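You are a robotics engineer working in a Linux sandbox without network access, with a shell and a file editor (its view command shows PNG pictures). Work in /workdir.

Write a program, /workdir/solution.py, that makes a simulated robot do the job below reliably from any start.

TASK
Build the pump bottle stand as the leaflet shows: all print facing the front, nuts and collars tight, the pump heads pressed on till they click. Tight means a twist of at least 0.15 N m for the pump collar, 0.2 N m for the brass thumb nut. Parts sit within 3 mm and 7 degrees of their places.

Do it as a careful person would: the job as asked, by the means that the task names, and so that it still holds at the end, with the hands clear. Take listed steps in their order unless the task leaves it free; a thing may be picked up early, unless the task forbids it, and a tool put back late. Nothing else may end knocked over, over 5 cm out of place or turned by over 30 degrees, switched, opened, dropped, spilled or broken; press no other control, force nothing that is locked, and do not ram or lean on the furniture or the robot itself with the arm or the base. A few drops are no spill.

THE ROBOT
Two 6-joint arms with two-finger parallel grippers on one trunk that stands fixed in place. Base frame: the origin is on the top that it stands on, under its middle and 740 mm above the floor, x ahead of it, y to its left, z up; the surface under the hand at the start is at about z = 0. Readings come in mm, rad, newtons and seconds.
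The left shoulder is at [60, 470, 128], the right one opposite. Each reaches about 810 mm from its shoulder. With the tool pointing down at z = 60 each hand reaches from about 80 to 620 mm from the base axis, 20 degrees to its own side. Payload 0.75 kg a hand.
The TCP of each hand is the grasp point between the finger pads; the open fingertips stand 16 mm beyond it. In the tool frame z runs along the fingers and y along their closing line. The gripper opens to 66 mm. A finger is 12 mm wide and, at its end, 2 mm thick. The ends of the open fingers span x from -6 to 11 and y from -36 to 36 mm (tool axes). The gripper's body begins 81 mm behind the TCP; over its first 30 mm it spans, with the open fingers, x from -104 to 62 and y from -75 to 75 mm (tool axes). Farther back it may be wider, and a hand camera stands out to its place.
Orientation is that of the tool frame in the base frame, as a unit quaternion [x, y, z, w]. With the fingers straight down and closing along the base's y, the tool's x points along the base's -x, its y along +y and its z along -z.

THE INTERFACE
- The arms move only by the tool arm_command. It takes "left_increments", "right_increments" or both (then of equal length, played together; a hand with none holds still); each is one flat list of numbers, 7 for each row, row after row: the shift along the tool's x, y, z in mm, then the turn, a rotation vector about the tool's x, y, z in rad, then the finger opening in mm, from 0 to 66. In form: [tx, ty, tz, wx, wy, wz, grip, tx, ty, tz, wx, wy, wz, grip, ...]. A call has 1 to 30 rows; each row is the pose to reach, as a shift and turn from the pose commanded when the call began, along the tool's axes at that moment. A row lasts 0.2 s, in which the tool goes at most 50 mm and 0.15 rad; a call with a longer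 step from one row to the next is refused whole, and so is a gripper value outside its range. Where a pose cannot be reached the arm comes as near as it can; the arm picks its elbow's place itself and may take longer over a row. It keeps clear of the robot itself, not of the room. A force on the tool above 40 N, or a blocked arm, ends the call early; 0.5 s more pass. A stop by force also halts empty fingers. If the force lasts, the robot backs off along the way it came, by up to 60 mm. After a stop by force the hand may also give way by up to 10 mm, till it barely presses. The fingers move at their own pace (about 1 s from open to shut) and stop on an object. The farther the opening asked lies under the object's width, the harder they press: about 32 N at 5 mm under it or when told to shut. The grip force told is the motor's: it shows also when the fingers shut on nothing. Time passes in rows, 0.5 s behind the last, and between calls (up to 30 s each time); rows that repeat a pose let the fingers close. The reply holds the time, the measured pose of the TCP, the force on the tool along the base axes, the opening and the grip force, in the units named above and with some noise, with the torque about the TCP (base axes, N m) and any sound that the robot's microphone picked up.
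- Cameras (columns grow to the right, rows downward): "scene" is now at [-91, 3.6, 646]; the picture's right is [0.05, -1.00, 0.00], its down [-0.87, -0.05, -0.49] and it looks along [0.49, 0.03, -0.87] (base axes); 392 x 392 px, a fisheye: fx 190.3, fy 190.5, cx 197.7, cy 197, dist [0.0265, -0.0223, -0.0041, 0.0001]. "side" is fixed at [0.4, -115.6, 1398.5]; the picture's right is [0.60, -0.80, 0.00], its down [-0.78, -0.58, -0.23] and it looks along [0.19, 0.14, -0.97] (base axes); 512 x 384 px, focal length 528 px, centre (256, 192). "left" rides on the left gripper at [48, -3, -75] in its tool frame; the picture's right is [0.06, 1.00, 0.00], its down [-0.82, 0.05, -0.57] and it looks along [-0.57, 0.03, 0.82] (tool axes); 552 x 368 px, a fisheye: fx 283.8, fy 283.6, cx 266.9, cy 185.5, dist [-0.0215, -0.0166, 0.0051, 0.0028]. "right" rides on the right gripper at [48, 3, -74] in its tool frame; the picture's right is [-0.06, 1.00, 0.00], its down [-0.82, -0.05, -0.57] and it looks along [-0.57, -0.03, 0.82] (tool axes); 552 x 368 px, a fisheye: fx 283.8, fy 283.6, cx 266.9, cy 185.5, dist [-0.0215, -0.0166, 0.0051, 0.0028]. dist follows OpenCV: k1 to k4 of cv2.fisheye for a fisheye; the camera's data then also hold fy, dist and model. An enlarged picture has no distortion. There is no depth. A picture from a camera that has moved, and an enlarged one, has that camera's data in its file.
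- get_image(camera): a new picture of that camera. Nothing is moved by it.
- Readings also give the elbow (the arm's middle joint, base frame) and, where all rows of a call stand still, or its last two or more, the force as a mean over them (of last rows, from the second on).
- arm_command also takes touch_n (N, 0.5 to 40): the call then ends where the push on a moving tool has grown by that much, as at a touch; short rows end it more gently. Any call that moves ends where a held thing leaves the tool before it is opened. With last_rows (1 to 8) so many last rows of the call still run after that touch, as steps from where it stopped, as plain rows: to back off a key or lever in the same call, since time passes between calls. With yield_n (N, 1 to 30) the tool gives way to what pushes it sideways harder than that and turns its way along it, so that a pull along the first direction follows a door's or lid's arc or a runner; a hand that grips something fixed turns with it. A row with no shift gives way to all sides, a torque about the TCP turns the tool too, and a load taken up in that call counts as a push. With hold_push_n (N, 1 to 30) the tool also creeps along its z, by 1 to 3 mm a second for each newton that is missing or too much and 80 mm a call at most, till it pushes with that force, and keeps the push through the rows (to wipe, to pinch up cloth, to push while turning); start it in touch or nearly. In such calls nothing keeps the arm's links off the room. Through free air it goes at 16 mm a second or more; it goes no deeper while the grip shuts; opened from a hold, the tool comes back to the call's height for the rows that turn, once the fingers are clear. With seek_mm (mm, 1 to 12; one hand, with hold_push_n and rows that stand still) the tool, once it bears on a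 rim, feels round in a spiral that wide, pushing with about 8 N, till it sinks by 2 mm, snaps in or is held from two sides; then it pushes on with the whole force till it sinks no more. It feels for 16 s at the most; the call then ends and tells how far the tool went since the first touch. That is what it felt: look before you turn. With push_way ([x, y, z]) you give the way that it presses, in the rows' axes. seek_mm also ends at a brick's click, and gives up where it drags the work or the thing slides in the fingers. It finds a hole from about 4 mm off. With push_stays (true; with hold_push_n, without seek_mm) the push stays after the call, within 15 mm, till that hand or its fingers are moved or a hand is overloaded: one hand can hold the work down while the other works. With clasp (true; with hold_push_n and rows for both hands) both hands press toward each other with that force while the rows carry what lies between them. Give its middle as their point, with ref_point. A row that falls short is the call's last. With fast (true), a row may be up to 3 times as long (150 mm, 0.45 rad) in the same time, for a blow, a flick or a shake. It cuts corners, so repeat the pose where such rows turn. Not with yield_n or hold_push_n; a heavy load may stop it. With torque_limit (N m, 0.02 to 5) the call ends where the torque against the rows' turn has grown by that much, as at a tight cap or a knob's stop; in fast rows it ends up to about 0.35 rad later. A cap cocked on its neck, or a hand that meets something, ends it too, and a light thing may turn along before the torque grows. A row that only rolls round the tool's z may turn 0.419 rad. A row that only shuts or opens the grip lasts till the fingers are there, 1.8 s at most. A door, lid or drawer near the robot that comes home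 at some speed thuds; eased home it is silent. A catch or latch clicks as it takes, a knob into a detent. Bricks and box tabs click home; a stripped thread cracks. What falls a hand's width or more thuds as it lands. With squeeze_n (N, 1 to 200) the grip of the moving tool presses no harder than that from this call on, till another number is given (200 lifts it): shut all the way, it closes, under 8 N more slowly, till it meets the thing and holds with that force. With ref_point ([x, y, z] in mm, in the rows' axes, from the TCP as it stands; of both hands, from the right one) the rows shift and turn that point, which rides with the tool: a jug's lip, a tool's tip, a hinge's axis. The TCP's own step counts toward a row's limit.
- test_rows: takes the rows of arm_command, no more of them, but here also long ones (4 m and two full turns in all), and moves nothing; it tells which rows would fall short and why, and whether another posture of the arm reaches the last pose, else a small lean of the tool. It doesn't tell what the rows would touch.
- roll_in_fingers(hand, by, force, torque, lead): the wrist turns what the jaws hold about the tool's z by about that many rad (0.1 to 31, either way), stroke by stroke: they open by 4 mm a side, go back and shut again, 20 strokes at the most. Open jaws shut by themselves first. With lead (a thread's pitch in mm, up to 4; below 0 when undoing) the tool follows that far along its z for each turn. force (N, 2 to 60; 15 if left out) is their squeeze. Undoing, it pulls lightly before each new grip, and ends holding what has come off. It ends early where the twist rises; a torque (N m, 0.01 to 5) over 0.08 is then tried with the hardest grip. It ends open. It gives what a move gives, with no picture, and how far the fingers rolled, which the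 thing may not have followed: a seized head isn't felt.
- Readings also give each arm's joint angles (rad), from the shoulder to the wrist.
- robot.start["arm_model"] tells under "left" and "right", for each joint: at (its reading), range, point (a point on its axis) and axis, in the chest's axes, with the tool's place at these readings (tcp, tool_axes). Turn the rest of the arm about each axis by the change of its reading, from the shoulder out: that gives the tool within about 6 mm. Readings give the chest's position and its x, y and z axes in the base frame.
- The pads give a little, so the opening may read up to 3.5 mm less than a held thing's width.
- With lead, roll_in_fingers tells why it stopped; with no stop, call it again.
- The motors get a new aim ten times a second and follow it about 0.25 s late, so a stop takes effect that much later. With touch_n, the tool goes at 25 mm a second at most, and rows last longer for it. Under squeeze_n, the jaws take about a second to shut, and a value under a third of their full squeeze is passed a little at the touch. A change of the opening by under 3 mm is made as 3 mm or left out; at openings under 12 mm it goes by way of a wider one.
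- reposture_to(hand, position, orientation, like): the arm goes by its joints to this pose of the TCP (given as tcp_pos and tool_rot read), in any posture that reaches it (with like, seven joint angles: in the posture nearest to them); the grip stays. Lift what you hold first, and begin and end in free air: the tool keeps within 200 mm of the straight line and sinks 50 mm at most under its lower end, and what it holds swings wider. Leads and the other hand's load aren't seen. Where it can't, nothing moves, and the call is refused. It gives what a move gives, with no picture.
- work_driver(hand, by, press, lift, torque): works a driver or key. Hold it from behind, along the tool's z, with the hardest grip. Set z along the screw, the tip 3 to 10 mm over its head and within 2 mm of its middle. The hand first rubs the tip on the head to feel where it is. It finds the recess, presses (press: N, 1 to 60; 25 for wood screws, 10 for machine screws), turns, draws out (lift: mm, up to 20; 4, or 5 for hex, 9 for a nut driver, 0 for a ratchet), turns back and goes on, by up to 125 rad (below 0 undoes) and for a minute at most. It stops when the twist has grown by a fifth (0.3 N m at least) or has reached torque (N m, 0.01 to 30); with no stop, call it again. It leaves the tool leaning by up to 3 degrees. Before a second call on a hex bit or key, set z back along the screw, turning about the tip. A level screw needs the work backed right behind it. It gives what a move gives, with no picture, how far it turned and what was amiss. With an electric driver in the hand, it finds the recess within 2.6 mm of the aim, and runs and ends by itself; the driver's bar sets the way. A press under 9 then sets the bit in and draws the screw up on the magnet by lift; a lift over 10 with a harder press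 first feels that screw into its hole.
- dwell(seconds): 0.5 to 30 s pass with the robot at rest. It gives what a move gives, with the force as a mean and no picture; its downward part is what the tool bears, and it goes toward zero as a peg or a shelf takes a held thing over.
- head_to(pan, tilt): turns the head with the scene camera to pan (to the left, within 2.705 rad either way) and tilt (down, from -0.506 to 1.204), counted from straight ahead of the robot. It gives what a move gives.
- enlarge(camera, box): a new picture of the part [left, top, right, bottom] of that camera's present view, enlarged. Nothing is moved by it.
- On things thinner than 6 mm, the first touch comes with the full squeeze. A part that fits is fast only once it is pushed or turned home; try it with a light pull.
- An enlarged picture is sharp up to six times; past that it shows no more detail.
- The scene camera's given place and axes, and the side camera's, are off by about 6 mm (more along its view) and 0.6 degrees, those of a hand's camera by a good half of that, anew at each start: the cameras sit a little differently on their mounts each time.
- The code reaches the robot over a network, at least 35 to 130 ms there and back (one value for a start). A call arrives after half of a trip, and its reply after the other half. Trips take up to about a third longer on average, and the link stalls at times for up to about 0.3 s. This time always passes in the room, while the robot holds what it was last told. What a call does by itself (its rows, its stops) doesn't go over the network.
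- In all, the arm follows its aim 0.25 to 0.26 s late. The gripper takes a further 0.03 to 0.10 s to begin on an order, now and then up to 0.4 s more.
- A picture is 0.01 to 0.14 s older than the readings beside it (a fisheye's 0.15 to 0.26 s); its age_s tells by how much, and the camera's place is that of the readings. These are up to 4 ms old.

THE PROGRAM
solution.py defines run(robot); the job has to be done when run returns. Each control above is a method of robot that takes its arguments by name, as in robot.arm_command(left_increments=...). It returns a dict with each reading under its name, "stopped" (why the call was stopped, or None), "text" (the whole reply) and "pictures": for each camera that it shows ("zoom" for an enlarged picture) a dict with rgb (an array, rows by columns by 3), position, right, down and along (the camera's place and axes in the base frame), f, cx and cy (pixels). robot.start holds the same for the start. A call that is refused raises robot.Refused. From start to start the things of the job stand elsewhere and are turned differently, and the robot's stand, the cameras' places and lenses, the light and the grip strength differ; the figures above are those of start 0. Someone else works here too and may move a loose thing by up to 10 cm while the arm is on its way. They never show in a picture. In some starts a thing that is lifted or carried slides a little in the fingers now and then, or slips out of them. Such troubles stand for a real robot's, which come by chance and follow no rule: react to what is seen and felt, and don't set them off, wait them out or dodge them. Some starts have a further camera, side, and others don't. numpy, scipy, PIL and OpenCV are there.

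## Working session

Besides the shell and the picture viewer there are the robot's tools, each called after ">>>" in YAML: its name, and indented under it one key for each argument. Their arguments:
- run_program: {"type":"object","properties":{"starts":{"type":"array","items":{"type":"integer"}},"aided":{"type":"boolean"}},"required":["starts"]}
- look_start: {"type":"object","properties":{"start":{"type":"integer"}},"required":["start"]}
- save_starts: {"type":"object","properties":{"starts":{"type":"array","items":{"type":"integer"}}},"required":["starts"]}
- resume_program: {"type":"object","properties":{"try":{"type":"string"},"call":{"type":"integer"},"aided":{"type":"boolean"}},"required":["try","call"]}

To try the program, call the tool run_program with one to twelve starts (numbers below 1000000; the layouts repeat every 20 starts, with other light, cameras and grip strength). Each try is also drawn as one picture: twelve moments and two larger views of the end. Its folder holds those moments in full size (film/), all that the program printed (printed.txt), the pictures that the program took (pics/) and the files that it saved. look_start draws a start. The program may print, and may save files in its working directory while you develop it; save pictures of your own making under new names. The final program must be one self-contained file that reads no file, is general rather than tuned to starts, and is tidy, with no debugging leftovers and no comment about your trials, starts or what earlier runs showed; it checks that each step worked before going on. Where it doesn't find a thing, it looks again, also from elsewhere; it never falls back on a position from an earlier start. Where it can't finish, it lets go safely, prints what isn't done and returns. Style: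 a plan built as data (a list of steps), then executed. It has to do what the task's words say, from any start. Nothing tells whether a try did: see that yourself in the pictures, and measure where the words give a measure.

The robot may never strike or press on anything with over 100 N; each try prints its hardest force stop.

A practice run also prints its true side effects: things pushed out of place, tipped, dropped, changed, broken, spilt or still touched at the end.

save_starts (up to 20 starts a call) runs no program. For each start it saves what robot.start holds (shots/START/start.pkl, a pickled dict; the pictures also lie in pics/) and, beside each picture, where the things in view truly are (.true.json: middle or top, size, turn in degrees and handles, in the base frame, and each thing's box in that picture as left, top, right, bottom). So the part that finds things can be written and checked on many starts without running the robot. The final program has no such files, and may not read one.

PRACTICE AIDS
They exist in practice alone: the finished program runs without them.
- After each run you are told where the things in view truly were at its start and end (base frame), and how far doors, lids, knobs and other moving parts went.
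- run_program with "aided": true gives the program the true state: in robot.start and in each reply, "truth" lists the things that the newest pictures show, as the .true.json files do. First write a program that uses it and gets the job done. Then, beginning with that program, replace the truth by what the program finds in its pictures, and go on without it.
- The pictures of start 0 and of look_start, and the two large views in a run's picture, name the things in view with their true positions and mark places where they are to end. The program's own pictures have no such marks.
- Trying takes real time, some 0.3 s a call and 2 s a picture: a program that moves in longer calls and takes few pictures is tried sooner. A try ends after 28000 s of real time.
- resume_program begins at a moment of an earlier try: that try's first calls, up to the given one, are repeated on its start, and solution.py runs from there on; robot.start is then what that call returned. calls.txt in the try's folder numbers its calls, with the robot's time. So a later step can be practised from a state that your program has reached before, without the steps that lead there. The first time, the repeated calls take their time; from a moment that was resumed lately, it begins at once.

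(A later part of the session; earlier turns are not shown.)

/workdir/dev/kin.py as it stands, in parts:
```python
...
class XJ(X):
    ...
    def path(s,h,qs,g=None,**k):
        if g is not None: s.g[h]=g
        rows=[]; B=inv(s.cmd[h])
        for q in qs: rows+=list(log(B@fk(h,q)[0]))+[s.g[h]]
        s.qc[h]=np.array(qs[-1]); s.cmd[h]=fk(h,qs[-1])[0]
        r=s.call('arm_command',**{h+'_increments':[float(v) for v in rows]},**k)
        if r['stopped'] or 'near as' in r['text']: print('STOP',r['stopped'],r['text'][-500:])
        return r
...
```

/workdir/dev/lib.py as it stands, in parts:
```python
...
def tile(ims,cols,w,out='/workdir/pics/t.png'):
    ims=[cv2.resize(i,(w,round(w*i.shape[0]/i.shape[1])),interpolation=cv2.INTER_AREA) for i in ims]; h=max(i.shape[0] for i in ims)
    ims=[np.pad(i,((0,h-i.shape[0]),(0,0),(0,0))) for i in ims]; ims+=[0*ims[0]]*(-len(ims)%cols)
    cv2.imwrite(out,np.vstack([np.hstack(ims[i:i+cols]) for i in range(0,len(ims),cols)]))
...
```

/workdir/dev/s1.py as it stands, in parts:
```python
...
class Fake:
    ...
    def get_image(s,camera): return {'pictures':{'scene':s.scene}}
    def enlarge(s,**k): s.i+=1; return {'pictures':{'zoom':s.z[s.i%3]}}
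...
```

View /workdir/pics/t.png

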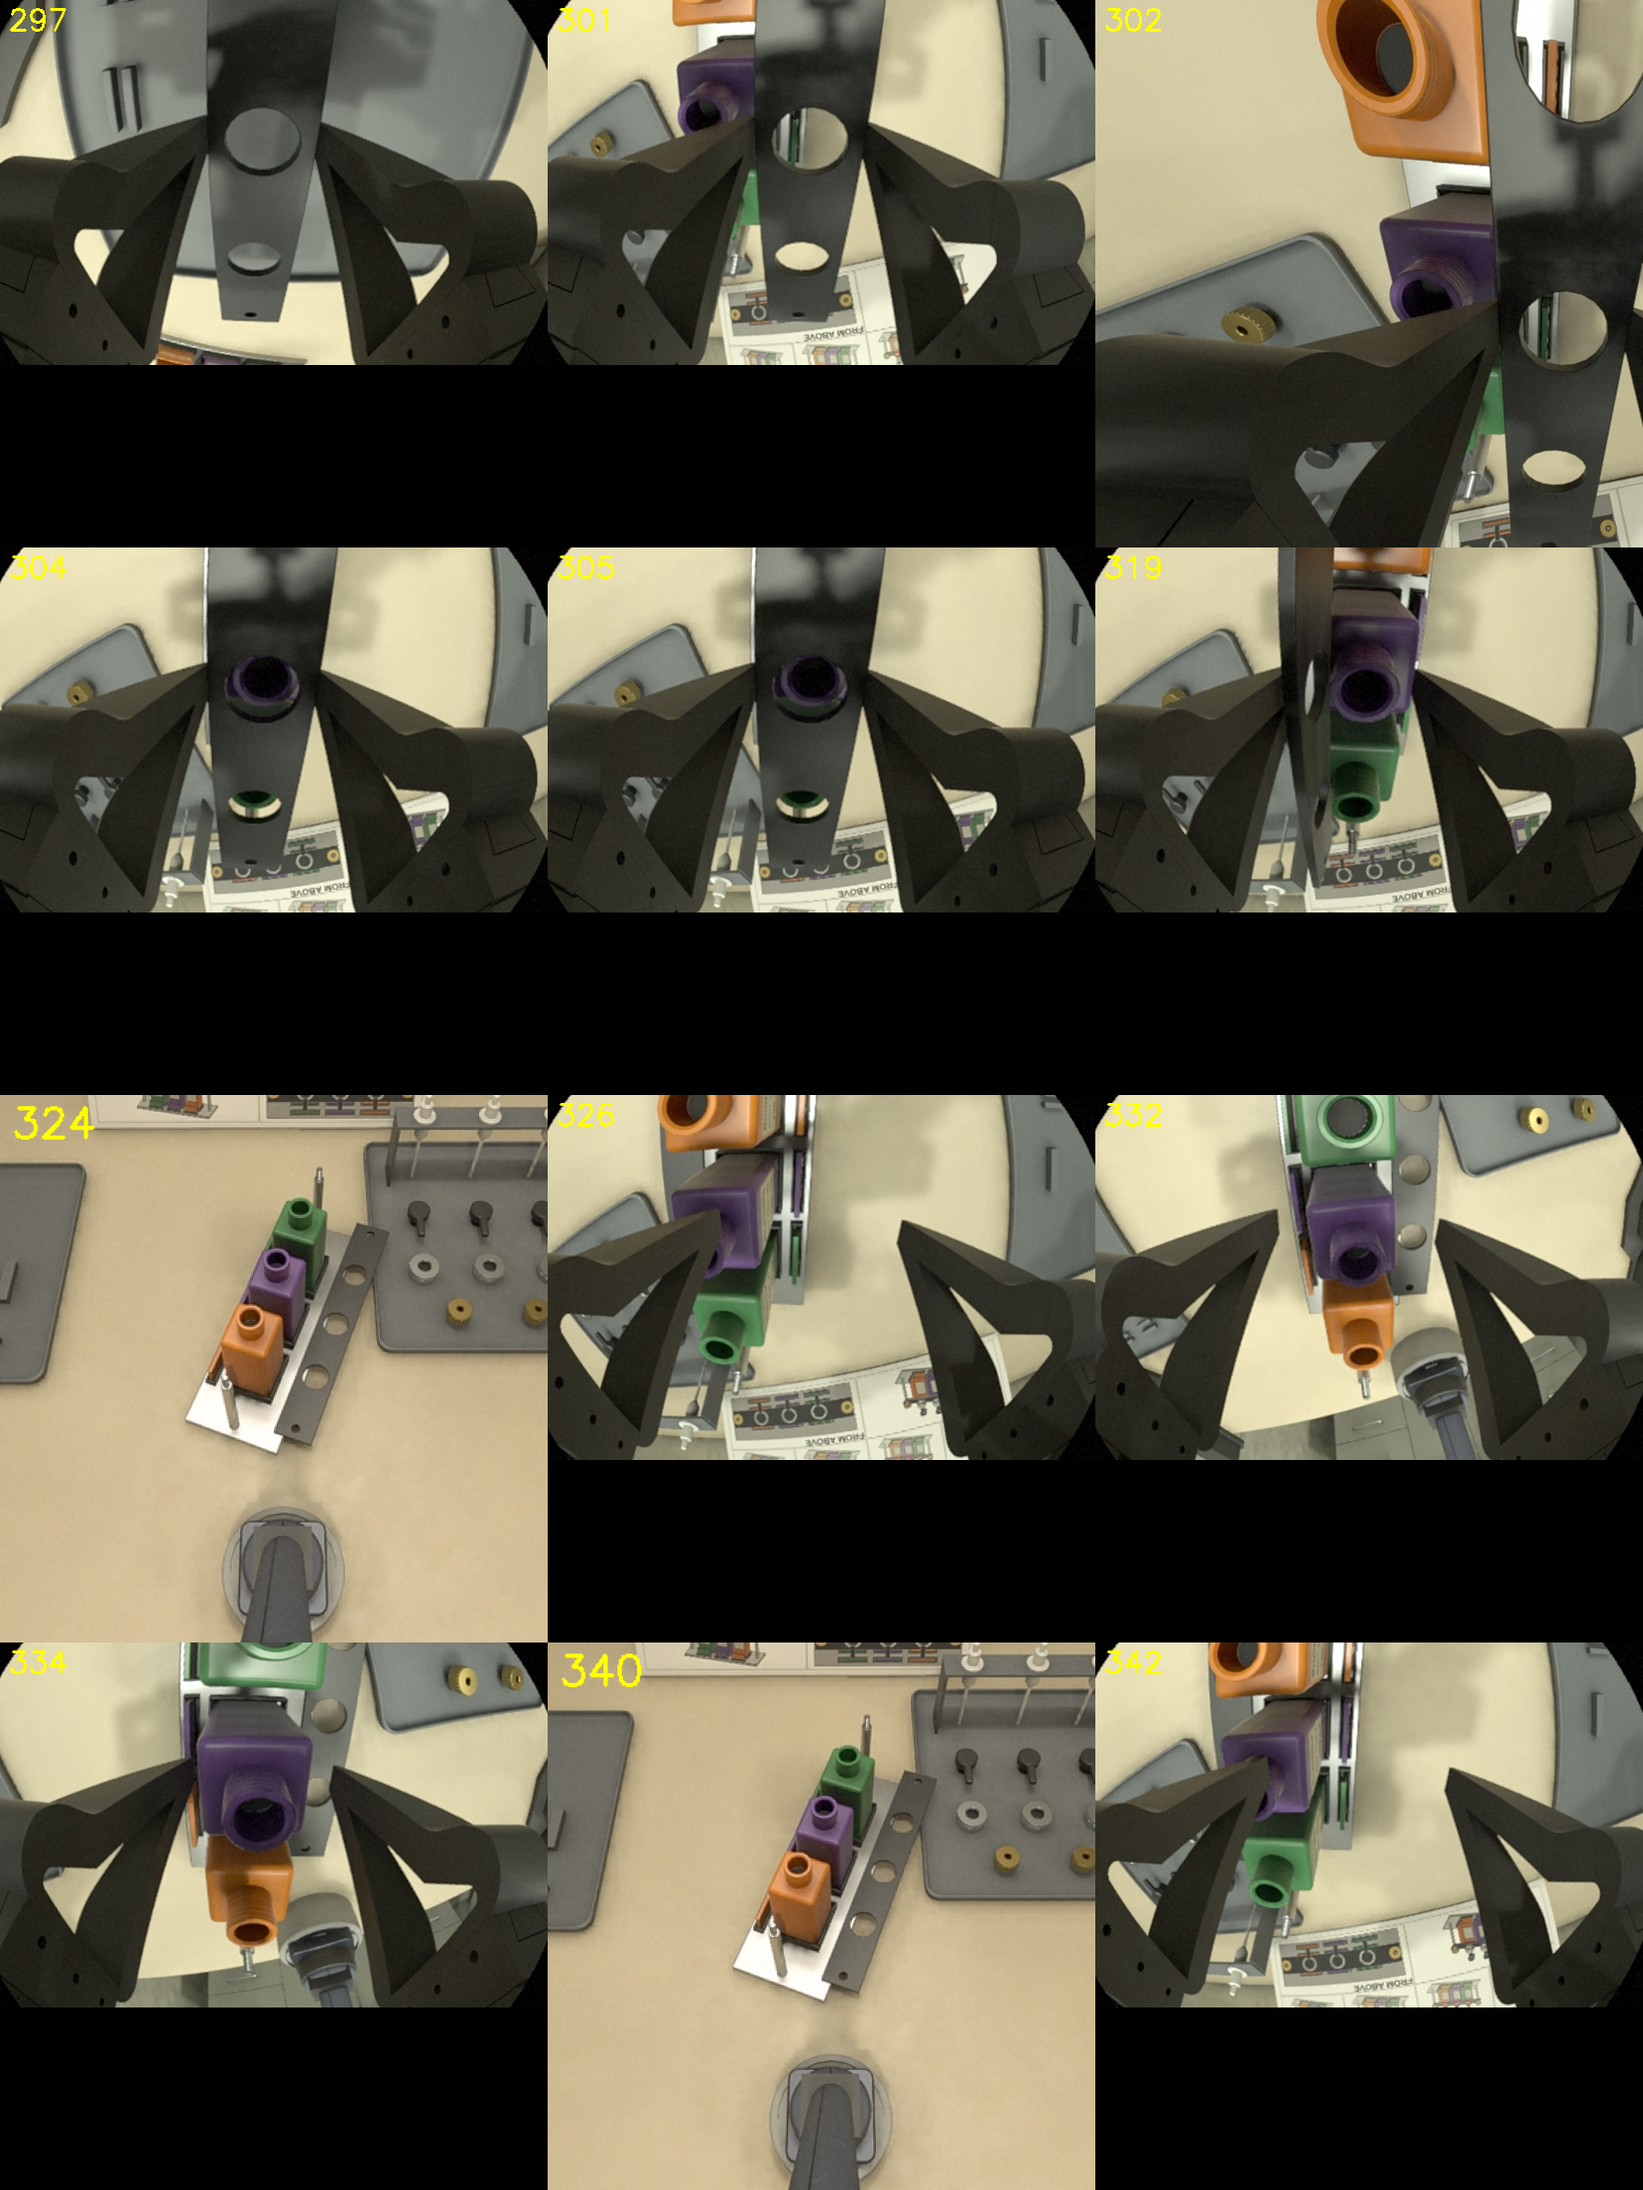

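```bash
cd /workdir; cat > solution.py <<'E'
import numpy as np
def run(robot):
    print(robot.start['text'][:1500])
    robot.get_image(camera='left')
    robot.enlarge(camera='scene', box=[150,130,250,230])
    r=robot.dwell(seconds=1); print(r['text'][:900])
E
cat runs/058_start1012/calls.txt | tail -75 | tr '\n' ';'; ls runs/058_start1012/pics | grep png | sort -n | tail -32 | tr '\n' ' '
```

```text
772 1667.3 s enlarge;773 1673.2 s arm_command;774 1673.2 s enlarge;775 1676.0 s enlarge;776 1677.9 s arm_command;777 1678.9 s arm_command;778 1679.8 s arm_command;779 1686.2 s arm_command;780 1687.3 s arm_command;781 1688.5 s arm_command;782 1689.6 s arm_command;783 1690.8 s arm_command;784 1691.8 s arm_command;785 1692.7 s arm_command;786 1693.9 s arm_command;787 1695.5 s arm_command;788 1695.5 s enlarge;789 1700.9 s test_rows;790 1701.9 s arm_command;791 1708.5 s arm_command;792 1709.8 s arm_command;793 1709.9 s enlarge;794 1712.3 s arm_command;795 1712.3 s enlarge;796 1713.8 s arm_command;797 1715.2 s arm_command;798 1716.3 s arm_command;799 1718.1 s arm_command;800 1718.1 s enlarge;801 1724.8 s arm_command;802 1731.4 s arm_command;803 1732.4 s arm_command;804 1732.5 s enlarge;805 1735.6 s enlarge;806 1741.3 s arm_command;807 1741.3 s enlarge;808 1744.4 s enlarge;809 1751.8 s arm_command;810 1753.0 s arm_command;811 1754.1 s arm_command;812 1755.3 s arm_command;813 1756.5 s arm_command;814 1757.4 s arm_command;815 1758.4 s arm_command;816 1759.6 s arm_command;817 1761.2 s arm_command;818 1761.2 s enlarge;819 1767.3 s arm_command;820 1768.3 s arm_command;821 1769.3 s arm_command;822 1775.5 s arm_command;823 1775.5 s enlarge;824 1782.7 s arm_command;825 1782.7 s enlarge;826 1786.7 s arm_command;827 1787.6 s arm_command;828 1793.6 s arm_command;829 1793.7 s enlarge;830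 1800.8 s arm_command;831 1800.9 s enlarge;832 1804.7 s arm_command;833 1805.7 s arm_command;834 1811.7 s arm_command;835 1811.8 s enlarge;836 1818.9 s arm_command;837 1819.0 s enlarge;838 1822.9 s arm_command;839 1823.8 s arm_command;840 1829.8 s arm_command;841 1829.9 s enlarge;842 1837.0 s arm_command;843 1837.1 s enlarge;844 1841.1 s arm_command;845 1842.0 s arm_command;846 1848.0 s arm_command;788_zoom.png 790_zoom.png 794_zoom.png 797_zoom.png 798_zoom.png 800_zoom.png 801_zoom.png 815_zoom.png 820_zoom.png 822_zoom.png 826_zoom.png 829_zoom.png 830_zoom.png 832_zoom.png 833_zoom.png 846_zoom.png 851_zoom.png 853_zoom.png 858_zoom.png 863_zoom.png 864_zoom.png 866_zoom.png 867_zoom.png 877_zoom.png 882_zoom.png 884_zoom.png 888_zoom.png 890_zoom.png 894_zoom.png 897_zoom.png 901_zoom.png 903_zoom.png 
```

>>> resume_program:
  try: "058_start1041"
  call: 274

```text
start 1041: the program ran to its end; ended at 627 s after 3 calls; force stops 0; side effects: stand bottle1 is still touched; stand bar is still touched; picture: runs/059_start1041/film.png
truly, at the start (base frame, mm): bottle stand middle [326.0, 76.0, 62.0], turned -119.0 degrees; shampoo bottle middle [400.0, 385.0, 65.0], turned 72.0 degrees; shampoo sign middle [217.0, 309.0, 17.0], turned -90.0 degrees; pump body middle [440.0, -150.0, 72.0], turned -90.0 degrees; conditioner bottle middle [396.0, 267.0, 65.0], turned 171.0 degrees; conditioner sign middle [218.0, 449.0, 17.0], turned -90.0 degrees; pump body middle [440.0, -220.0, 72.0], turned -90.0 degrees; body wash bottle middle [393.0, 462.0, 65.0], turned -90.0 degrees; body wash sign middle [218.0, 379.0, 17.0], turned -90.0 degrees; pump body middle [440.0, -290.0, 72.0], turned -90.0 degrees; locking bar middle [293.0, 379.0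, 18.0], turned -90.0 degrees; pump collar middle [305.0, -150.0, 13.0], turned -90.0 degrees; pump head middle [364.0, -150.0, 17.0], turned -90.0 degrees; pump collar middle [305.0, -220.0, 13.0], turned -90.0 degrees; pump head middle [364.0, -220.0, 17.0], turned -90.0 degrees; pump collar middle [305.0, -290.0, 13.0], turned -90.0 degrees
truly, at the end (base frame, mm): bottle stand middle [244.0, 7.0, 62.0], turned 160.0 degrees; shampoo bottle middle [302.0, -16.0, 69.0], turned 160.0 degrees; shampoo sign middle [315.0, 21.0, 21.0], turned 159.0 degrees; pump body middle [440.0, -150.0, 72.0], turned -90.0 degrees; conditioner bottle middle [244.0, 7.0, 69.0], turned 161.0 degrees; conditioner sign middle [257.0, 42.0, 21.0], turned 160.0 degrees; pump body middle [440.0, -220.0, 72.0], turned -90.0 degrees; body wash bottle middle [186.0, 29.0, 69.0], turned 160.0 degrees; body wash sign middle [199.0, 64.0, 21.0], turned 159.0 degrees; pump body middle [440.0, -290.0, 72.0], turned -90.0 degrees; locking bar middle [239.0, -6.0, 134.0], turned -22.0 degrees; pump collar middle [305.0, -150.0, 13.0], turned -90.0 degrees; pump head middle [364.0, -150.0, 17.0], turned -90.0 degrees; pump collar middle [305.0, -220.0, 13.0], turned -90.0 degrees; pump head middle [364.0, -220.0, 17.0], turned -90.0 degrees; pump collar middle [305.0, -290.0, 13.0], turned -90.0 degrees
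time_s: 625.3
left_tcp_pos: [242.0, -0.2, 125.9]
left_tool_rot: [0.183, 0.983, -0.002, 0.02]
left_wrist_force: [-2.1, 2.9, 8.2]
left_wrist_torque: [-0.08, 0.03, 0.06]
left_grip_width: 27.8
left_grip_force: 31.0
left_joint angles: [1.215, 0.522, 0.0, 1.159, -0.031, 1.438, 0.85]
left_elbow: [130.1, 281.0, 358.1]
right_tcp_pos: [247.4, -587.7, 283.3]
right_tool_rot: [0.03, 0.999, 0.041, 0.017]
right_wrist_force: [-0.1, 0.3, -0.2]
right_wrist_torque: [-0.01, 0.01, 0.03]
right_grip_width: 43.7
right_grip_force: 0.1
right_joint angles: [-0.639, -0.426, 0.0, 1.808, 0.087, 1.78, -0.564]
right_elbow: [4.1, -428.0, 426.0]
left joints allow a turn about the tool's z of: [3.84, -2.094]
chest position: [0.1, 0.1, 127.8]
chest axes: [[1.0, 0.0, 0.0001], [0.0, 1.0, 0.0], [-0.0001, 0.0, 1.0]]
head pan, tilt: [0.0, 1.0]
time_s: 627.0
left_tcp_pos: [242.1, -0.2, 125.9]
left_tool_rot: [0.184, 0.983, -0.002, 0.02]
left_wrist_force: [-1.8, 3.2, 8.6]
left_mean force: [-1.33, 3.06, 8.41]
left_wrist_torque: [-0.04, 0.01, 0.05]
left_grip_width: 27.8
left_grip_force: 31.4
left_joint angles: [1.215, 0.522, 0.0, 1.159, -0.033, 1.438, 0.848]
left_elbow: [130.1, 281.0, 358.1]
right_tcp_pos: [247.4, -587.7, 283.3]
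right_tool_rot: [0.03, 0.999, 0.041, 0.017]
right_wrist_force: [0.3, -0.4, 0.2]
right_mean force: [0.19, -0.03, 0.01]
right_wrist_torque: [0.02, 0.06, 0.0]
right_grip_width: 43.7
right_grip_force: 0.1
right_joint angles: [-0.639, -0.426, 0.0, 1.808, 0.087, 1.78, -0.564]
right_elbow: [4.1, -428.0, 426.0]
chest position: [0.1, 0.1, 127.8]
chest axes: [[1.0, 0.0, 0.0001], [0.0, 1.0, 0.0], [-0.0001, 0.0, 1.0]]
head pan, tilt: [0.0, 1.0]
```

```bash
cd /workdir; ls runs/059_start1041/pics; python3 - <<'E'
import sys,glob,cv2,numpy as np
sys.path.insert(0,'/workdir/dev')
from lib import tile
ims=[]
for f in sorted(glob.glob('runs/059_start1041/pics/*.png'))[-2:]+[f'runs/058_start1012/pics/{n}_zoom.png' for n in (846,877,884,890,897,901,903)]:
    im=cv2.imread(f); im=(255*(im/255.)**.75).astype(np.uint8); cv2.putText(im,f.split('/')[-1][:8],(8,30),0,1,(0,255,255),2); ims.append(im)
tile(ims,3,500)
E
```

```text
316_left.json
316_left.png
318_zoom.json
318_zoom.png
```

View /workdir/pics/t.png

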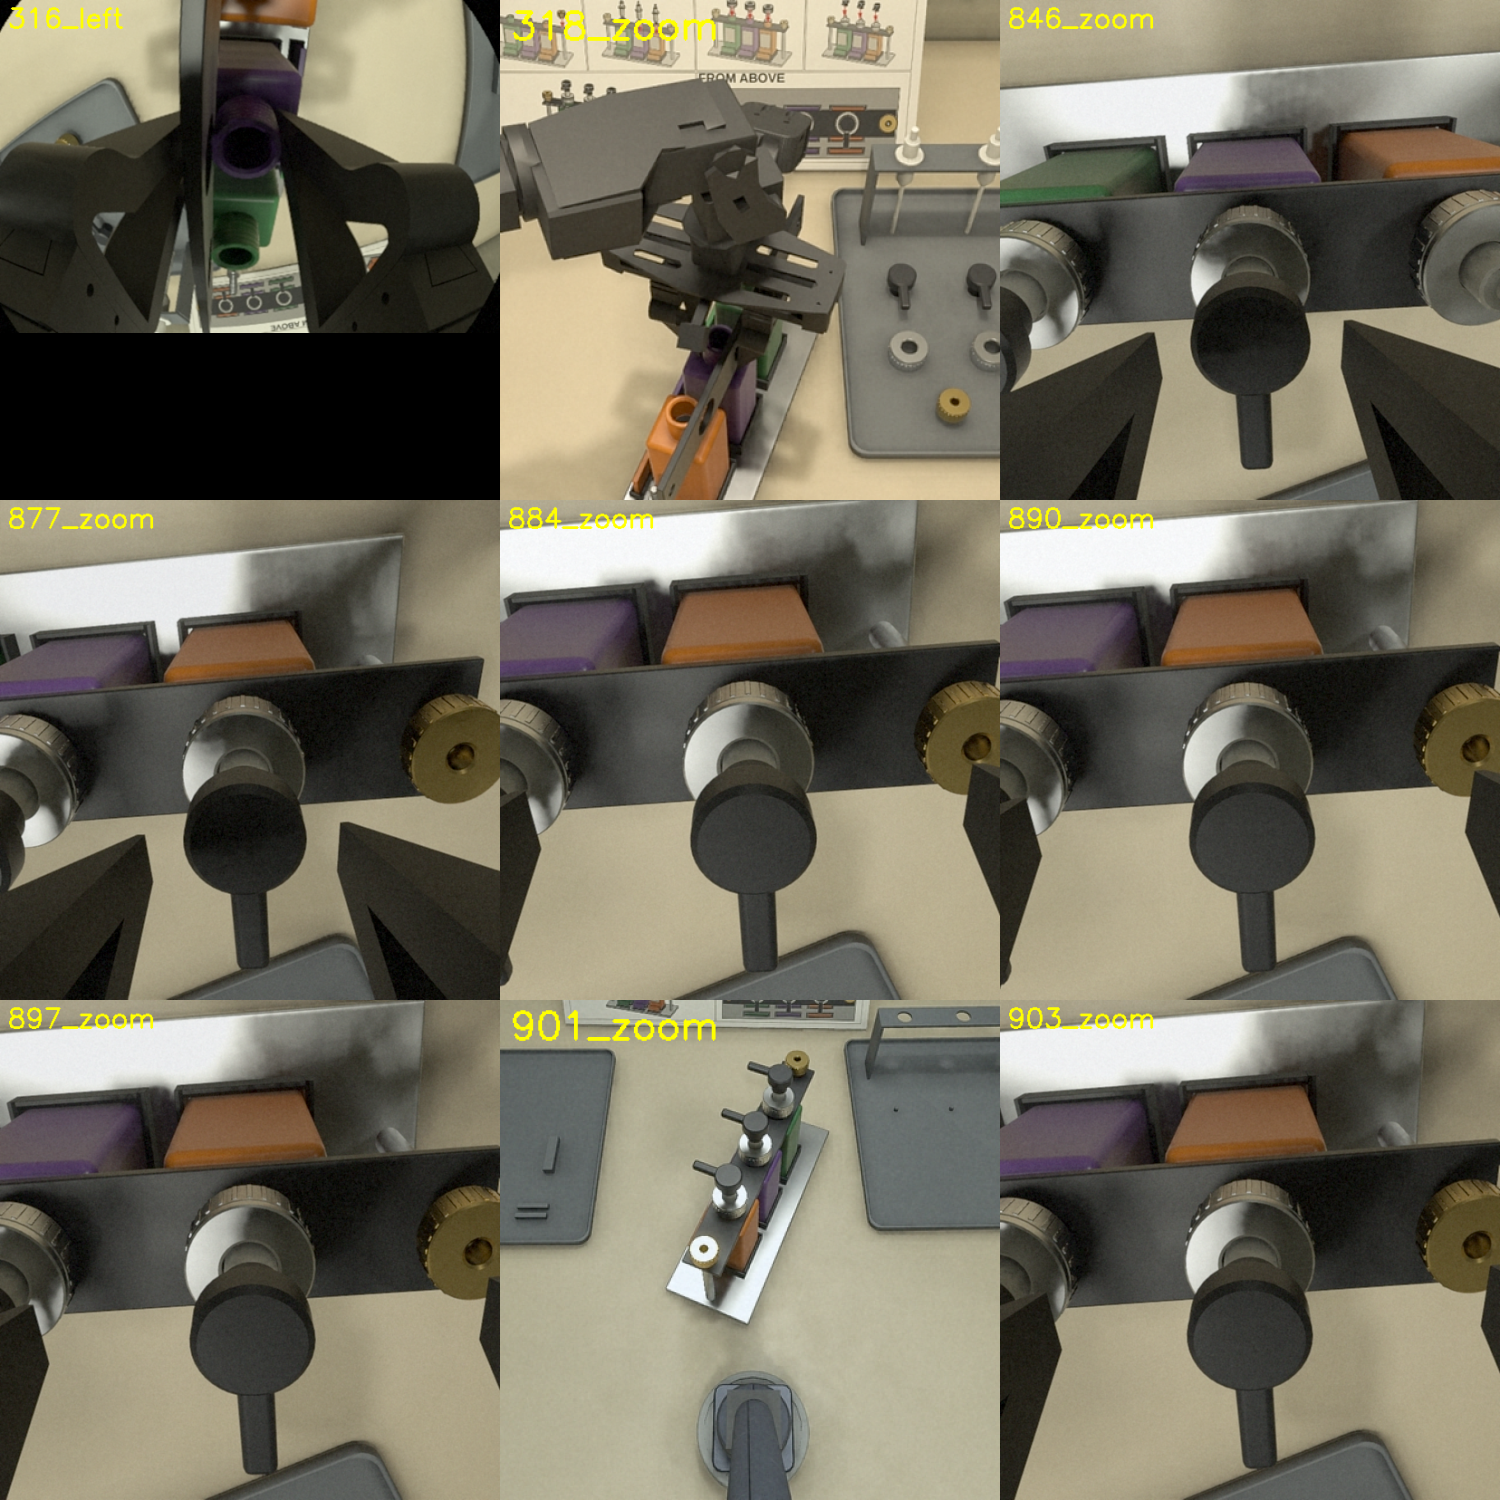

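```bash
cd /workdir; sed -n 60,140p dev/drive.py | cut -c1-260; for f in $(ls runs/0[345]*/log.txt); do awk '/^== .*locking bar/{p=1} /^== .*left thumb/{p=0} p' $f | grep -i "wriggle\|lower\|sink" | cut -c1-150 | sed "s|^|${f:5:14}|"; done | tail -70
```

```text
def _(old,b,s):
    i=PLAN.index(s); checkpoint(b,i); print(f'== {i} {s.name} call {N()} t={b.robot.t:.0f} real {time.time()-T0:.0f} cpu {time.process_time():.0f}')
    if i>=STATE.get('stop',99): return False
    return old(b,s)
@hook(Builder,'recover')
def _(old,b,s):
    print(f'!! recover [{N()}]',[(a.name,a.opening,a.held and a.held.name) for a in b.arms.values()],truth(word(s))); old(b,s)
    p=b.parts[s.name]; print(f'   [{N()}] recovered', p.known and p.T[:3,3], getattr(p.parent,'name',None),'|',truth(word(s)),'|',truth('stand'))
@hook(Builder,'spot')
def _(old,b,views,part,*a):
    r=old(b,views,part,*a)
    if not r or N()>12 and part.kind is not STAND and STATE.get('was',{}).get(part.name) is None: print(f'   [{N()}] spot',part.name,r and (part.T[:3,3],round(yaw_of(part.T)/DEG),round(tilt_of(part.T)/DEG)))
    return r
@hook(Builder,'drag_post')
def _(old,b,post,place):
    print(f'   [{N()}] drag',b.stand.T[:2,3],round(yaw_of(b.stand.T)/DEG),post[0],place[:2]); old(b,post,place)
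@hook(Builder,'sink')
def _(old,b,arm,s):
    r=old(b,arm,s); print(f'   [{N()}] sink',r,(inv(b.goal(s))@arm.held.T)[:3,3],arm.force); return r
@hook(Builder,'confirm')
def _(old,b,s,gap=2.8):
    p=b.parts[s.name]; off=inv(b.goal(s))@p.T
    print(f'   [{N()}] CONFIRM {s.name}',b.sits(s,gap),off[:3,3].round(1),f'tilt {tilt_of(off)/DEG:.1f} yaw {yaw_of(off)/DEG:.1f} |',truth(word(s),p.T[:3,3]),'|',truth('stand')); old(b,s,gap)
@hook(Builder,'regrip')
def _(old,b,arm,s,*a,**k):
    old(b,arm,s,*a,**k); print(f'   [{N()}] regrip gap',b.gap(s).round(1),apply(inv(arm.tool),b.parts[s.name].T[:3,3]),'stand',b.stand.T[:2,3].round(),round(yaw_of(b.stand.T)/DEG,1))
_twist=Arm.twist.fget; TW=[]
def twist_(a): v=_twist(a); TW.append((v,a.aim[5]-a.q[5],a.opening,*a.force)); return v
Arm.twist=property(twist_)
@hook(Builder,'tighten')
def _(old,b,arm,s):
    TW.clear(); r=old(b,arm,s); W=np.array(TW); print(f'   [{N()}] TWISTS {s.name}',r,W[:,0]); print('      lag',(W[:,1]*100).round(1),'open',W[:,2].round(1),'force',W[0,3:],W[-1,3:]); return r
@hook(Arm,'press')
def _(old,a):
    n=N(); r=old(a); print(f'   [{N()}] PRESS',r,N()-n-1,'steps'); return r
@hook(Eyes,'identify')
def _(old,e,view,thing):
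    STATE['fits']=[]; t=time.process_time(); r=old(e,view,thing); F=[f for f in STATE['fits'] if f[3]]
    print(f'   [{N()}] identify',thing.name,r,f'{time.process_time()-t:.0f}s',' '.join(f'{tilt_of(e.camera(view)@f[3].seen)/DEG:.0f}:{f[3].share:.2f}' for f in sorted(F,key=lambda f:-f[3].share)[:8]),'->',thing.T[:3,3],f'tilt {tilt_of(thing.T)/DEG:.0f} axis',t
    os.makedirs('ov',exist_ok=True); STATE['k']+=1
    if F: cv2.imwrite(f'ov/{N():04d}_{STATE["k"]:03d}.jpg',draw(view,F[-1][1],F[-1][3].seen,F[-1][2]))
    return r
@hook(Builder,'choose_slant')
def _(old,b,arm,part):
    hold,lean=old(b,arm,part); T=part.T@hold; print(f'   [{N()}] slant in part {180-tilt_of(hold)/DEG:.0f} world {180-tilt_of(T)/DEG:.0f} y {T[2,1]:.2f} place {lean/DEG:.0f} q',arm.joints_for(T)); return hold,lean
@hook(Builder,'set_down')
def _(old,b,arm,T,w):
    p=arm.held; print(f'   [{N()}] set_down',T[:3,3],arm.joints_for(T),f'tilt {tilt_of(T@p.local)/DEG:.0f}'); old(b,arm,T,w); print('      ->',arm.tool[:3,3],arm.force)
def quiet():
    f=open('log.txt','w',buffering=1); sys.stdout=f
def resume(robot,run,i):
    quiet(); run=os.path.basename(glob.glob(f'/workdir/runs/{run}*')[0])
    R=STATE['robot']=Robo(robot); b,R.n=U(open(f'/workdir/runs/{run}/ck/{i}.pkl','rb')).load()
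    for t in b.things: t.astray=getattr(t,'astray',False)
    return b
def steps(b,first,last=19):
    for s in PLAN[first:last]:
        if not b.carry_out(s): return False
    checkpoint(b,last); print(f'== end call {N()} t={b.robot.t:.0f} real {time.time()-T0:.0f}'); return True
def full(robot):
    quiet(); R=STATE['robot']=Robo(robot)
    try: lib.run(R)
    except Exception: traceback.print_exc(file=sys.stdout)
    print(f'== end call {N()} t={R.t:.0f} real {time.time()-T0:.0f} cpu {time.process_time():.0f}')
047_start200/l   [237] sink True [0.01 0.32 1.84] [ 1.9 -3.4  7. ]
047_start201/l   [257] sink True [-0.99  1.43  1.15] [  3.5 -11.1  18.3]
047_start202/l   [321] sink True [0.43 0.37 2.81] [ 1.4 -3.3  4.5]
047_start203/l   [281] sink True [0.37 1.21 0.22] [  4.6 -11.   15. ]
047_start205/l   [284] sink True [0.6  0.44 2.24] [ 1.8 -3.9  5.2]
047_start206/l   [261] sink True [0.38 0.91 1.78] [  4.7 -11.3  15.6]
047_start206/l   [294] sink True [0.82 0.38 0.69] [ 1.9 -3.  10.9]
047_start207/l   [274] sink True [1.1  0.7  0.35] [ 3.6 -7.9 12.3]
047_start209/l   [290] sink True [ 0.29  0.87 -0.04] [  4.  -12.4  15.9]
050_start210/l   [246] sink True [0.79 0.18 1.6 ] [ 2.6 -5.7 14. ]
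050_start211/l   [249] sink True [ 0.73  0.14 -0.39] [ 0.8 -2.5  5. ]
050_start212/l   [297] sink True [-0.03  0.93 -0.5 ] [ 2.5 -9.2 12.4]
050_start213/l   [328] sink True [-1.19  1.09  0.3 ] [  4.9 -11.6  13.7]
050_start214/l   [290] sink True [ 0.14 -0.08  0.77] [ 2.6 -6.6  4.8]
050_start215/l   [288] sink True [-0.47  0.74  0.08] [ 4.1 -9.9 16.7]
050_start216/l   [287] sink True [-0.72  0.73 -0.61] [  5.  -14.   18.6]
050_start217/l   [276] sink False [-1.29  1.24 18.95] [ 1.6 -4.8 14. ]
050_start217/l   [289] sink False [-1.72  1.52 12.36] [-1.6  7.7  7.2]
050_start217/l   [297] sink True [-0.41  0.08  2.44] [ 0.7 -4.9 14. ]
050_start218/l   [300] sink False [-0.76  2.62 19.52] [ 2.1 -2.5 13.2]
050_start218/l   [308] sink False [-0.31  1.14 19.42] [ 4.4 -9.9 17.4]
050_start218/l   [315] sink False [ 0.02  0.58 19.74] [-0.9  1.1 10.9]
050_start218/l   [330] sink False [-0.33 -0.62 18.96] [ 1.7 -3.5 15.3]
050_start218/l   [348] sink False [-0.04  1.59 19.48] [ 2.9 -9.  17.9]
050_start218/l   [358] sink False [-0.44  2.75 19.91] [  4.9 -14.2  19.1]
050_start218/l   [365] sink False [-0.25  0.05 19.8 ] [ 1.6 -3.2 14.9]
050_start218/l   [375] sink False [-1.04  1.04 19.51] [ 1.4 -2.9 14.8]
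050_start218/l   [389] sink False [-0.79  0.61 19.74] [-1.7  5.3  8.7]
050_start218/l   [399] sink False [-0.3   1.25 19.62] [ 2.5 -6.9 17.2]
050_start218/l   [414] sink False [-0.75  1.24  2.92] [-4.8 11.8  4.8]
050_start218/l   [421] sink False [-0.28  3.4  19.68] [ 3.5 -6.8 15.2]
050_start218/l   [437] sink False [-0.56  1.91  4.01] [ 1.5 -6.9 12. ]
050_start218/l   [446] sink False [-0.33  2.84 20.17] [-1.1 -0.7 13.9]
050_start218/l   [460] sink False [0.25 1.73 4.03] [ 2.5 -4.1 11.3]
050_start218/l   [474] sink False [0.25 2.54 4.33] [ 0.8 -6.4 15.3]
050_start218/l   [494] sink False [0.23 1.68 4.1 ] [-2.   2.  11.4]
050_start218/l   [508] sink False [-0.49  2.04  4.67] [-1.1 -0.6 11.4]
050_start218/l   [522] sink False [-0.65  1.57  5.  ] [-1.1  3.2 11.7]
050_start218/l   [542] sink False [-0.12  1.38  5.24] [-5.7 14.7  5.6]
050_start218/l   [560] sink False [-0.54  1.59  5.37] [-1.1  1.3 10.1]
050_start218/l   [570] sink False [-1.06  3.07 19.36] [  1.8 -10.8  15.8]
050_start218/l   [580] sink False [-1.51  2.97 18.99] [ 1.1 -1.  10.4]
050_start218/l   [597] sink False [-1.22  2.17 19.64] [-0.1  3.5  6.7]
050_start219/l   [293] sink True [ 0.29  1.34 -0.45] [  5.1 -12.8  18.2]
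050_start224/l   [312] sink False [-0.59  0.73 17.61] [-0.5  1.6  8.6]
050_start224/l   [325] sink False [-1.26  0.69 21.33] [-0.3 -0.6 14.6]
050_start224/l   [332] sink False [-1.82  2.14 21.7 ] [-1.1  3.3 11.6]
050_start224/l   [340] sink False [-0.24  2.21 21.68] [-2.8  7.4  8.5]
050_start224/l   [356] sink False [ 0.13  2.74 21.46] [  2.8 -10.6  16.7]
050_start224/l   [372] sink False [1.23 1.   3.12] [-3.2  4.8  9.6]
050_start224/l   [386] sink False [-0.5   1.42  3.65] [-2.9  3.2 11.5]
050_start224/l   [394] sink True [0.26 0.51 1.67] [-0.2 -0.6  5.6]
050_start228/l   [253] sink True [0.99 0.18 0.66] [ 3.8 -9.8 16.3]
051_start218/l   [299] sink True [1.22 0.78 1.14] [ 0.4 -2.1  6.9]
055_start1001/   [280] sink True [0.12 0.15 5.57] [-0.2  0.   1.3]
055_start1004/   [301] sink True [ 0.19 -0.26 -0.97] [ 4.7 -8.6 11.1]
```

```bash
cd /workdir; for f in runs/*/log.txt; do awk -v F=${f:5:14} '/^== /{s=$0} /! .*(left the|leaves|slip|no longer|lost|thud)/{print F, s, "|", substr($0,1,170)}' $f; done | cut -c1-260 | tail -30; echo; for f in runs/0[45]*/log.txt; do grep "CONFIRM.*head" $f | cut -c1-200 | sed "s|^|${f:5:14}|"; done | tail -60
```

```text
047_start202/l == 0 stand call 0 t=0 real 0 cpu 0 |    [52] ! stopped in row 11 (right hand): the held thing left the tool; the commanded pose is now the measured one
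047_start204/l == 0 stand call 0 t=0 real 0 cpu 0 |    [58] ! stopped in row 10 (right hand): the held thing left the tool; the commanded pose is now the measured one

047_start201/l   [922] CONFIRM shampoo pump head True [-0.2  0.3  0.7] tilt 4.2 yaw 0.4 |  | bottle stand [241.0, -1.0, 62.0] y160.0 t0
047_start201/l   [950] CONFIRM conditioner pump head True [-0.1 -0.6  0.3] tilt 0.2 yaw 0.1 | pump head [245.0, 10.0, 163.0] y161.0 t1 | bottle stand [241.0, -1.0, 62.0] y160.0 t0
047_start201/l   [978] CONFIRM body wash pump head True [-0.   0.5  0.3] tilt 2.9 yaw -0.2 | pump head [186.0, 31.0, 162.0] y160.0 t2 | bottle stand [241.0, -1.0, 62.0] y160.0 t0
047_start203/l   [912] CONFIRM shampoo pump head True [-0.5  0.7  0.9] tilt 2.4 yaw 1.3 | pump head [306.0, -15.0, 162.0] y158.0 t3 | bottle stand [245.0, -1.0, 62.0] y157.0 t0
047_start203/l   [941] CONFIRM conditioner pump head True [ 0.3 -0.2  1.1] tilt 4.4 yaw -0.1 | pump head [249.0, 9.0, 162.0] y157.0 t5 | bottle stand [245.0, -1.0, 62.0] y157.0 t0
047_start203/l   [973] CONFIRM body wash pump head True [ 0.  -0.1  1.4] tilt 1.1 yaw -0.1 | pump head [192.0, 33.0, 163.0] y157.0 t2 | bottle stand [245.0, -1.0, 62.0] y157.0 t0
047_start206/l   [990] CONFIRM shampoo pump head True [-0.3 -0.   1.5] tilt 2.9 yaw 0.5 | pump head [302.0, -12.0, 162.0] y161.0 t3 | bottle stand [239.0, -1.0, 62.0] y160.0 t0
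047_start206/l   [1018] CONFIRM conditioner pump head True [0.2 0.2 1. ] tilt 3.2 yaw -0.1 |  | bottle stand [239.0, -1.0, 62.0] y160.0 t0
047_start206/l   [1047] CONFIRM body wash pump head True [-0.3  0.   1.3] tilt 0.3 yaw 0.5 | pump head [185.0, 30.0, 162.0] y162.0 t0 | bottle stand [239.0, -1.0, 62.0] y160.0 t0
047_start207/l   [847] CONFIRM shampoo pump head True [-0.4  0.7  0.1] tilt 2.1 yaw 0.1 | pump head [308.0, -23.0, 162.0] y157.0 t1 | bottle stand [246.0, -9.0, 62.0] y157.0 t0
047_start207/l   [874] CONFIRM conditioner pump head True [0.2 0.  0.9] tilt 2.9 yaw 0.1 | pump head [250.0, 1.0, 163.0] y156.0 t2 | bottle stand [246.0, -9.0, 62.0] y157.0 t0
047_start207/l   [906] CONFIRM body wash pump head True [0.  0.7 1.7] tilt 4.1 yaw 0.9 |  | bottle stand [246.0, -9.0, 62.0] y157.0 t0
047_start209/l   [829] CONFIRM shampoo pump head True [-0.2 -0.2 -0.7] tilt 4.0 yaw -0.2 | pump head [306.0, -18.0, 162.0] y159.0 t4 | bottle stand [244.0, -6.0, 62.0] y159.0 t0
047_start209/l   [860] CONFIRM conditioner pump head True [ 0.4 -1.1 -0.3] tilt 0.5 yaw 0.3 | pump head [248.0, 4.0, 162.0] y159.0 t1 | bottle stand [244.0, -6.0, 62.0] y159.0 t0
047_start209/l   [888] CONFIRM body wash pump head True [ 0.3 -0.   0.8] tilt 2.7 yaw 0.1 |  | bottle stand [244.0, -6.0, 62.0] y159.0 t0
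050_start210/l   [773] CONFIRM shampoo pump head True [-0.4 -0.3 -0.7] tilt 1.2 yaw -0.0 | pump head [305.0, -12.0, 162.0] y158.0 t1 | bottle stand [243.0, 2.0, 62.0] y158.0 t0
050_start210/l   [805] CONFIRM conditioner pump head True [ 0.1  0.2 -0.2] tilt 3.3 yaw 0.3 | pump head [248.0, 12.0, 162.0] y158.0 t4 | bottle stand [243.0, 2.0, 62.0] y158.0 t0
050_start210/l   [833] CONFIRM body wash pump head True [ 0.2 -0.1 -0.7] tilt 3.3 yaw -0.4 |  | bottle stand [243.0, 2.0, 62.0] y158.0 t0
050_start211/l   [830] CONFIRM shampoo pump head False [0.1 0.4 3. ] tilt 2.8 yaw 0.3 | pump head [300.0, -15.0, 162.0] y161.0 t3 | bottle stand [238.0, -4.0, 62.0] y160.0 t0
050_start211/l   [837] CONFIRM shampoo pump head True [-0.2  0.6  2.7] tilt 2.8 yaw 0.4 | pump head [300.0, -15.0, 162.0] y161.0 t3 | bottle stand [238.0, -4.0, 62.0] y160.0 t0
050_start211/l   [866] CONFIRM conditioner pump head True [ 0.1 -0.5  1. ] tilt 0.9 yaw -0.1 | pump head [242.0, 6.0, 162.0] y160.0 t1 | bottle stand [238.0, -4.0, 62.0] y160.0 t0
050_start211/l   [895] CONFIRM body wash pump head True [0.5 0.5 2. ] tilt 1.0 yaw 0.6 |  | bottle stand [238.0, -4.0, 62.0] y160.0 t0
050_start212/l   [796] CONFIRM shampoo pump head True [-0.4  0.3  0.9] tilt 0.5 yaw 0.3 | pump head [302.0, -10.0, 162.0] y160.0 t1 | bottle stand [240.0, 1.0, 62.0] y160.0 t0
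050_start212/l   [824] CONFIRM conditioner pump head True [0.3 0.3 0.8] tilt 4.0 yaw 0.3 | pump head [243.0, 12.0, 162.0] y160.0 t4 | bottle stand [240.0, 1.0, 62.0] y160.0 t0
050_start212/l   [857] CONFIRM body wash pump head True [-0.  -0.7  0.9] tilt 0.4 yaw 0.1 |  | bottle stand [240.0, 1.0, 62.0] y160.0 t0
050_start213/l   [858] CONFIRM shampoo pump head True [-0.  -0.   1.3] tilt 3.4 yaw -0.3 | pump head [296.0, -17.0, 162.0] y159.0 t4 | bottle stand [234.0, -7.0, 62.0] y160.0 t0
050_start213/l   [891] CONFIRM conditioner pump head True [0.4 0.2 1.1] tilt 3.6 yaw -0.1 | pump head [238.0, 3.0, 162.0] y159.0 t4 | bottle stand [234.0, -7.0, 62.0] y160.0 t0
050_start213/l   [932] CONFIRM body wash pump head True [-0.1 -0.1  1.3] tilt 2.5 yaw 0.2 |  | bottle stand [234.0, -7.0, 62.0] y160.0 t0
050_start214/l   [756] CONFIRM shampoo pump head True [0.1 0.4 0.9] tilt 3.2 yaw -0.0 | pump head [304.0, -9.0, 162.0] y159.0 t4 | bottle stand [242.0, 3.0, 62.0] y159.0 t0
050_start214/l   [786] CONFIRM conditioner pump head True [0.  0.1 0.3] tilt 0.7 yaw -0.4 | pump head [246.0, 13.0, 162.0] y158.0 t1 | bottle stand [242.0, 3.0, 62.0] y159.0 t0
050_start214/l   [814] CONFIRM body wash pump head True [0.2 0.  0.9] tilt 1.9 yaw 0.0 |  | bottle stand [242.0, 3.0, 62.0] y159.0 t0
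050_start215/l   [821] CONFIRM shampoo pump head True [-0.3  0.3  2. ] tilt 1.7 yaw -0.1 | pump head [290.0, -13.0, 163.0] y160.0 t2 | bottle stand [228.0, -2.0, 62.0] y160.0 t0
050_start215/l   [850] CONFIRM conditioner pump head True [0.1 0.1 1. ] tilt 3.3 yaw -0.1 | pump head [232.0, 8.0, 162.0] y160.0 t3 | bottle stand [228.0, -2.0, 62.0] y160.0 t0
050_start215/l   [882] CONFIRM body wash pump head True [-0.2 -0.1  0.4] tilt 0.3 yaw -0.1 |  | bottle stand [228.0, -2.0, 62.0] y161.0 t0
050_start219/l   [780] CONFIRM shampoo pump head True [-0.4  0.2  0.7] tilt 2.0 yaw -0.2 | pump head [306.0, -3.0, 163.0] y162.0 t2 | bottle stand [243.0, 5.0, 62.0] y162.0 t0
050_start219/l   [812] CONFIRM conditioner pump head True [ 0.3  0.7 -0.6] tilt 3.7 yaw -0.0 |  | bottle stand [243.0, 5.0, 62.0] y162.0 t0
050_start219/l   [840] CONFIRM body wash pump head True [-0.3  0.4  1.4] tilt 2.1 yaw -0.1 | pump head [188.0, 35.0, 162.0] y162.0 t2 | bottle stand [243.0, 5.0, 62.0] y162.0 t0
050_start228/l   [775] CONFIRM shampoo pump head True [-0.1  0.5  1.4] tilt 2.7 yaw 0.0 | pump head [298.0, -13.0, 162.0] y161.0 t3 | bottle stand [236.0, -2.0, 62.0] y161.0 t0
050_start228/l   [804] CONFIRM conditioner pump head True [-0.3 -0.3  0.8] tilt 2.9 yaw 0.1 | pump head [239.0, 9.0, 162.0] y161.0 t2 | bottle stand [236.0, -2.0, 62.0] y161.0 t0
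050_start228/l   [836] CONFIRM body wash pump head True [0.  0.1 2.2] tilt 4.0 yaw 0.1 |  | bottle stand [236.0, -2.0, 62.0] y161.0 t0
```

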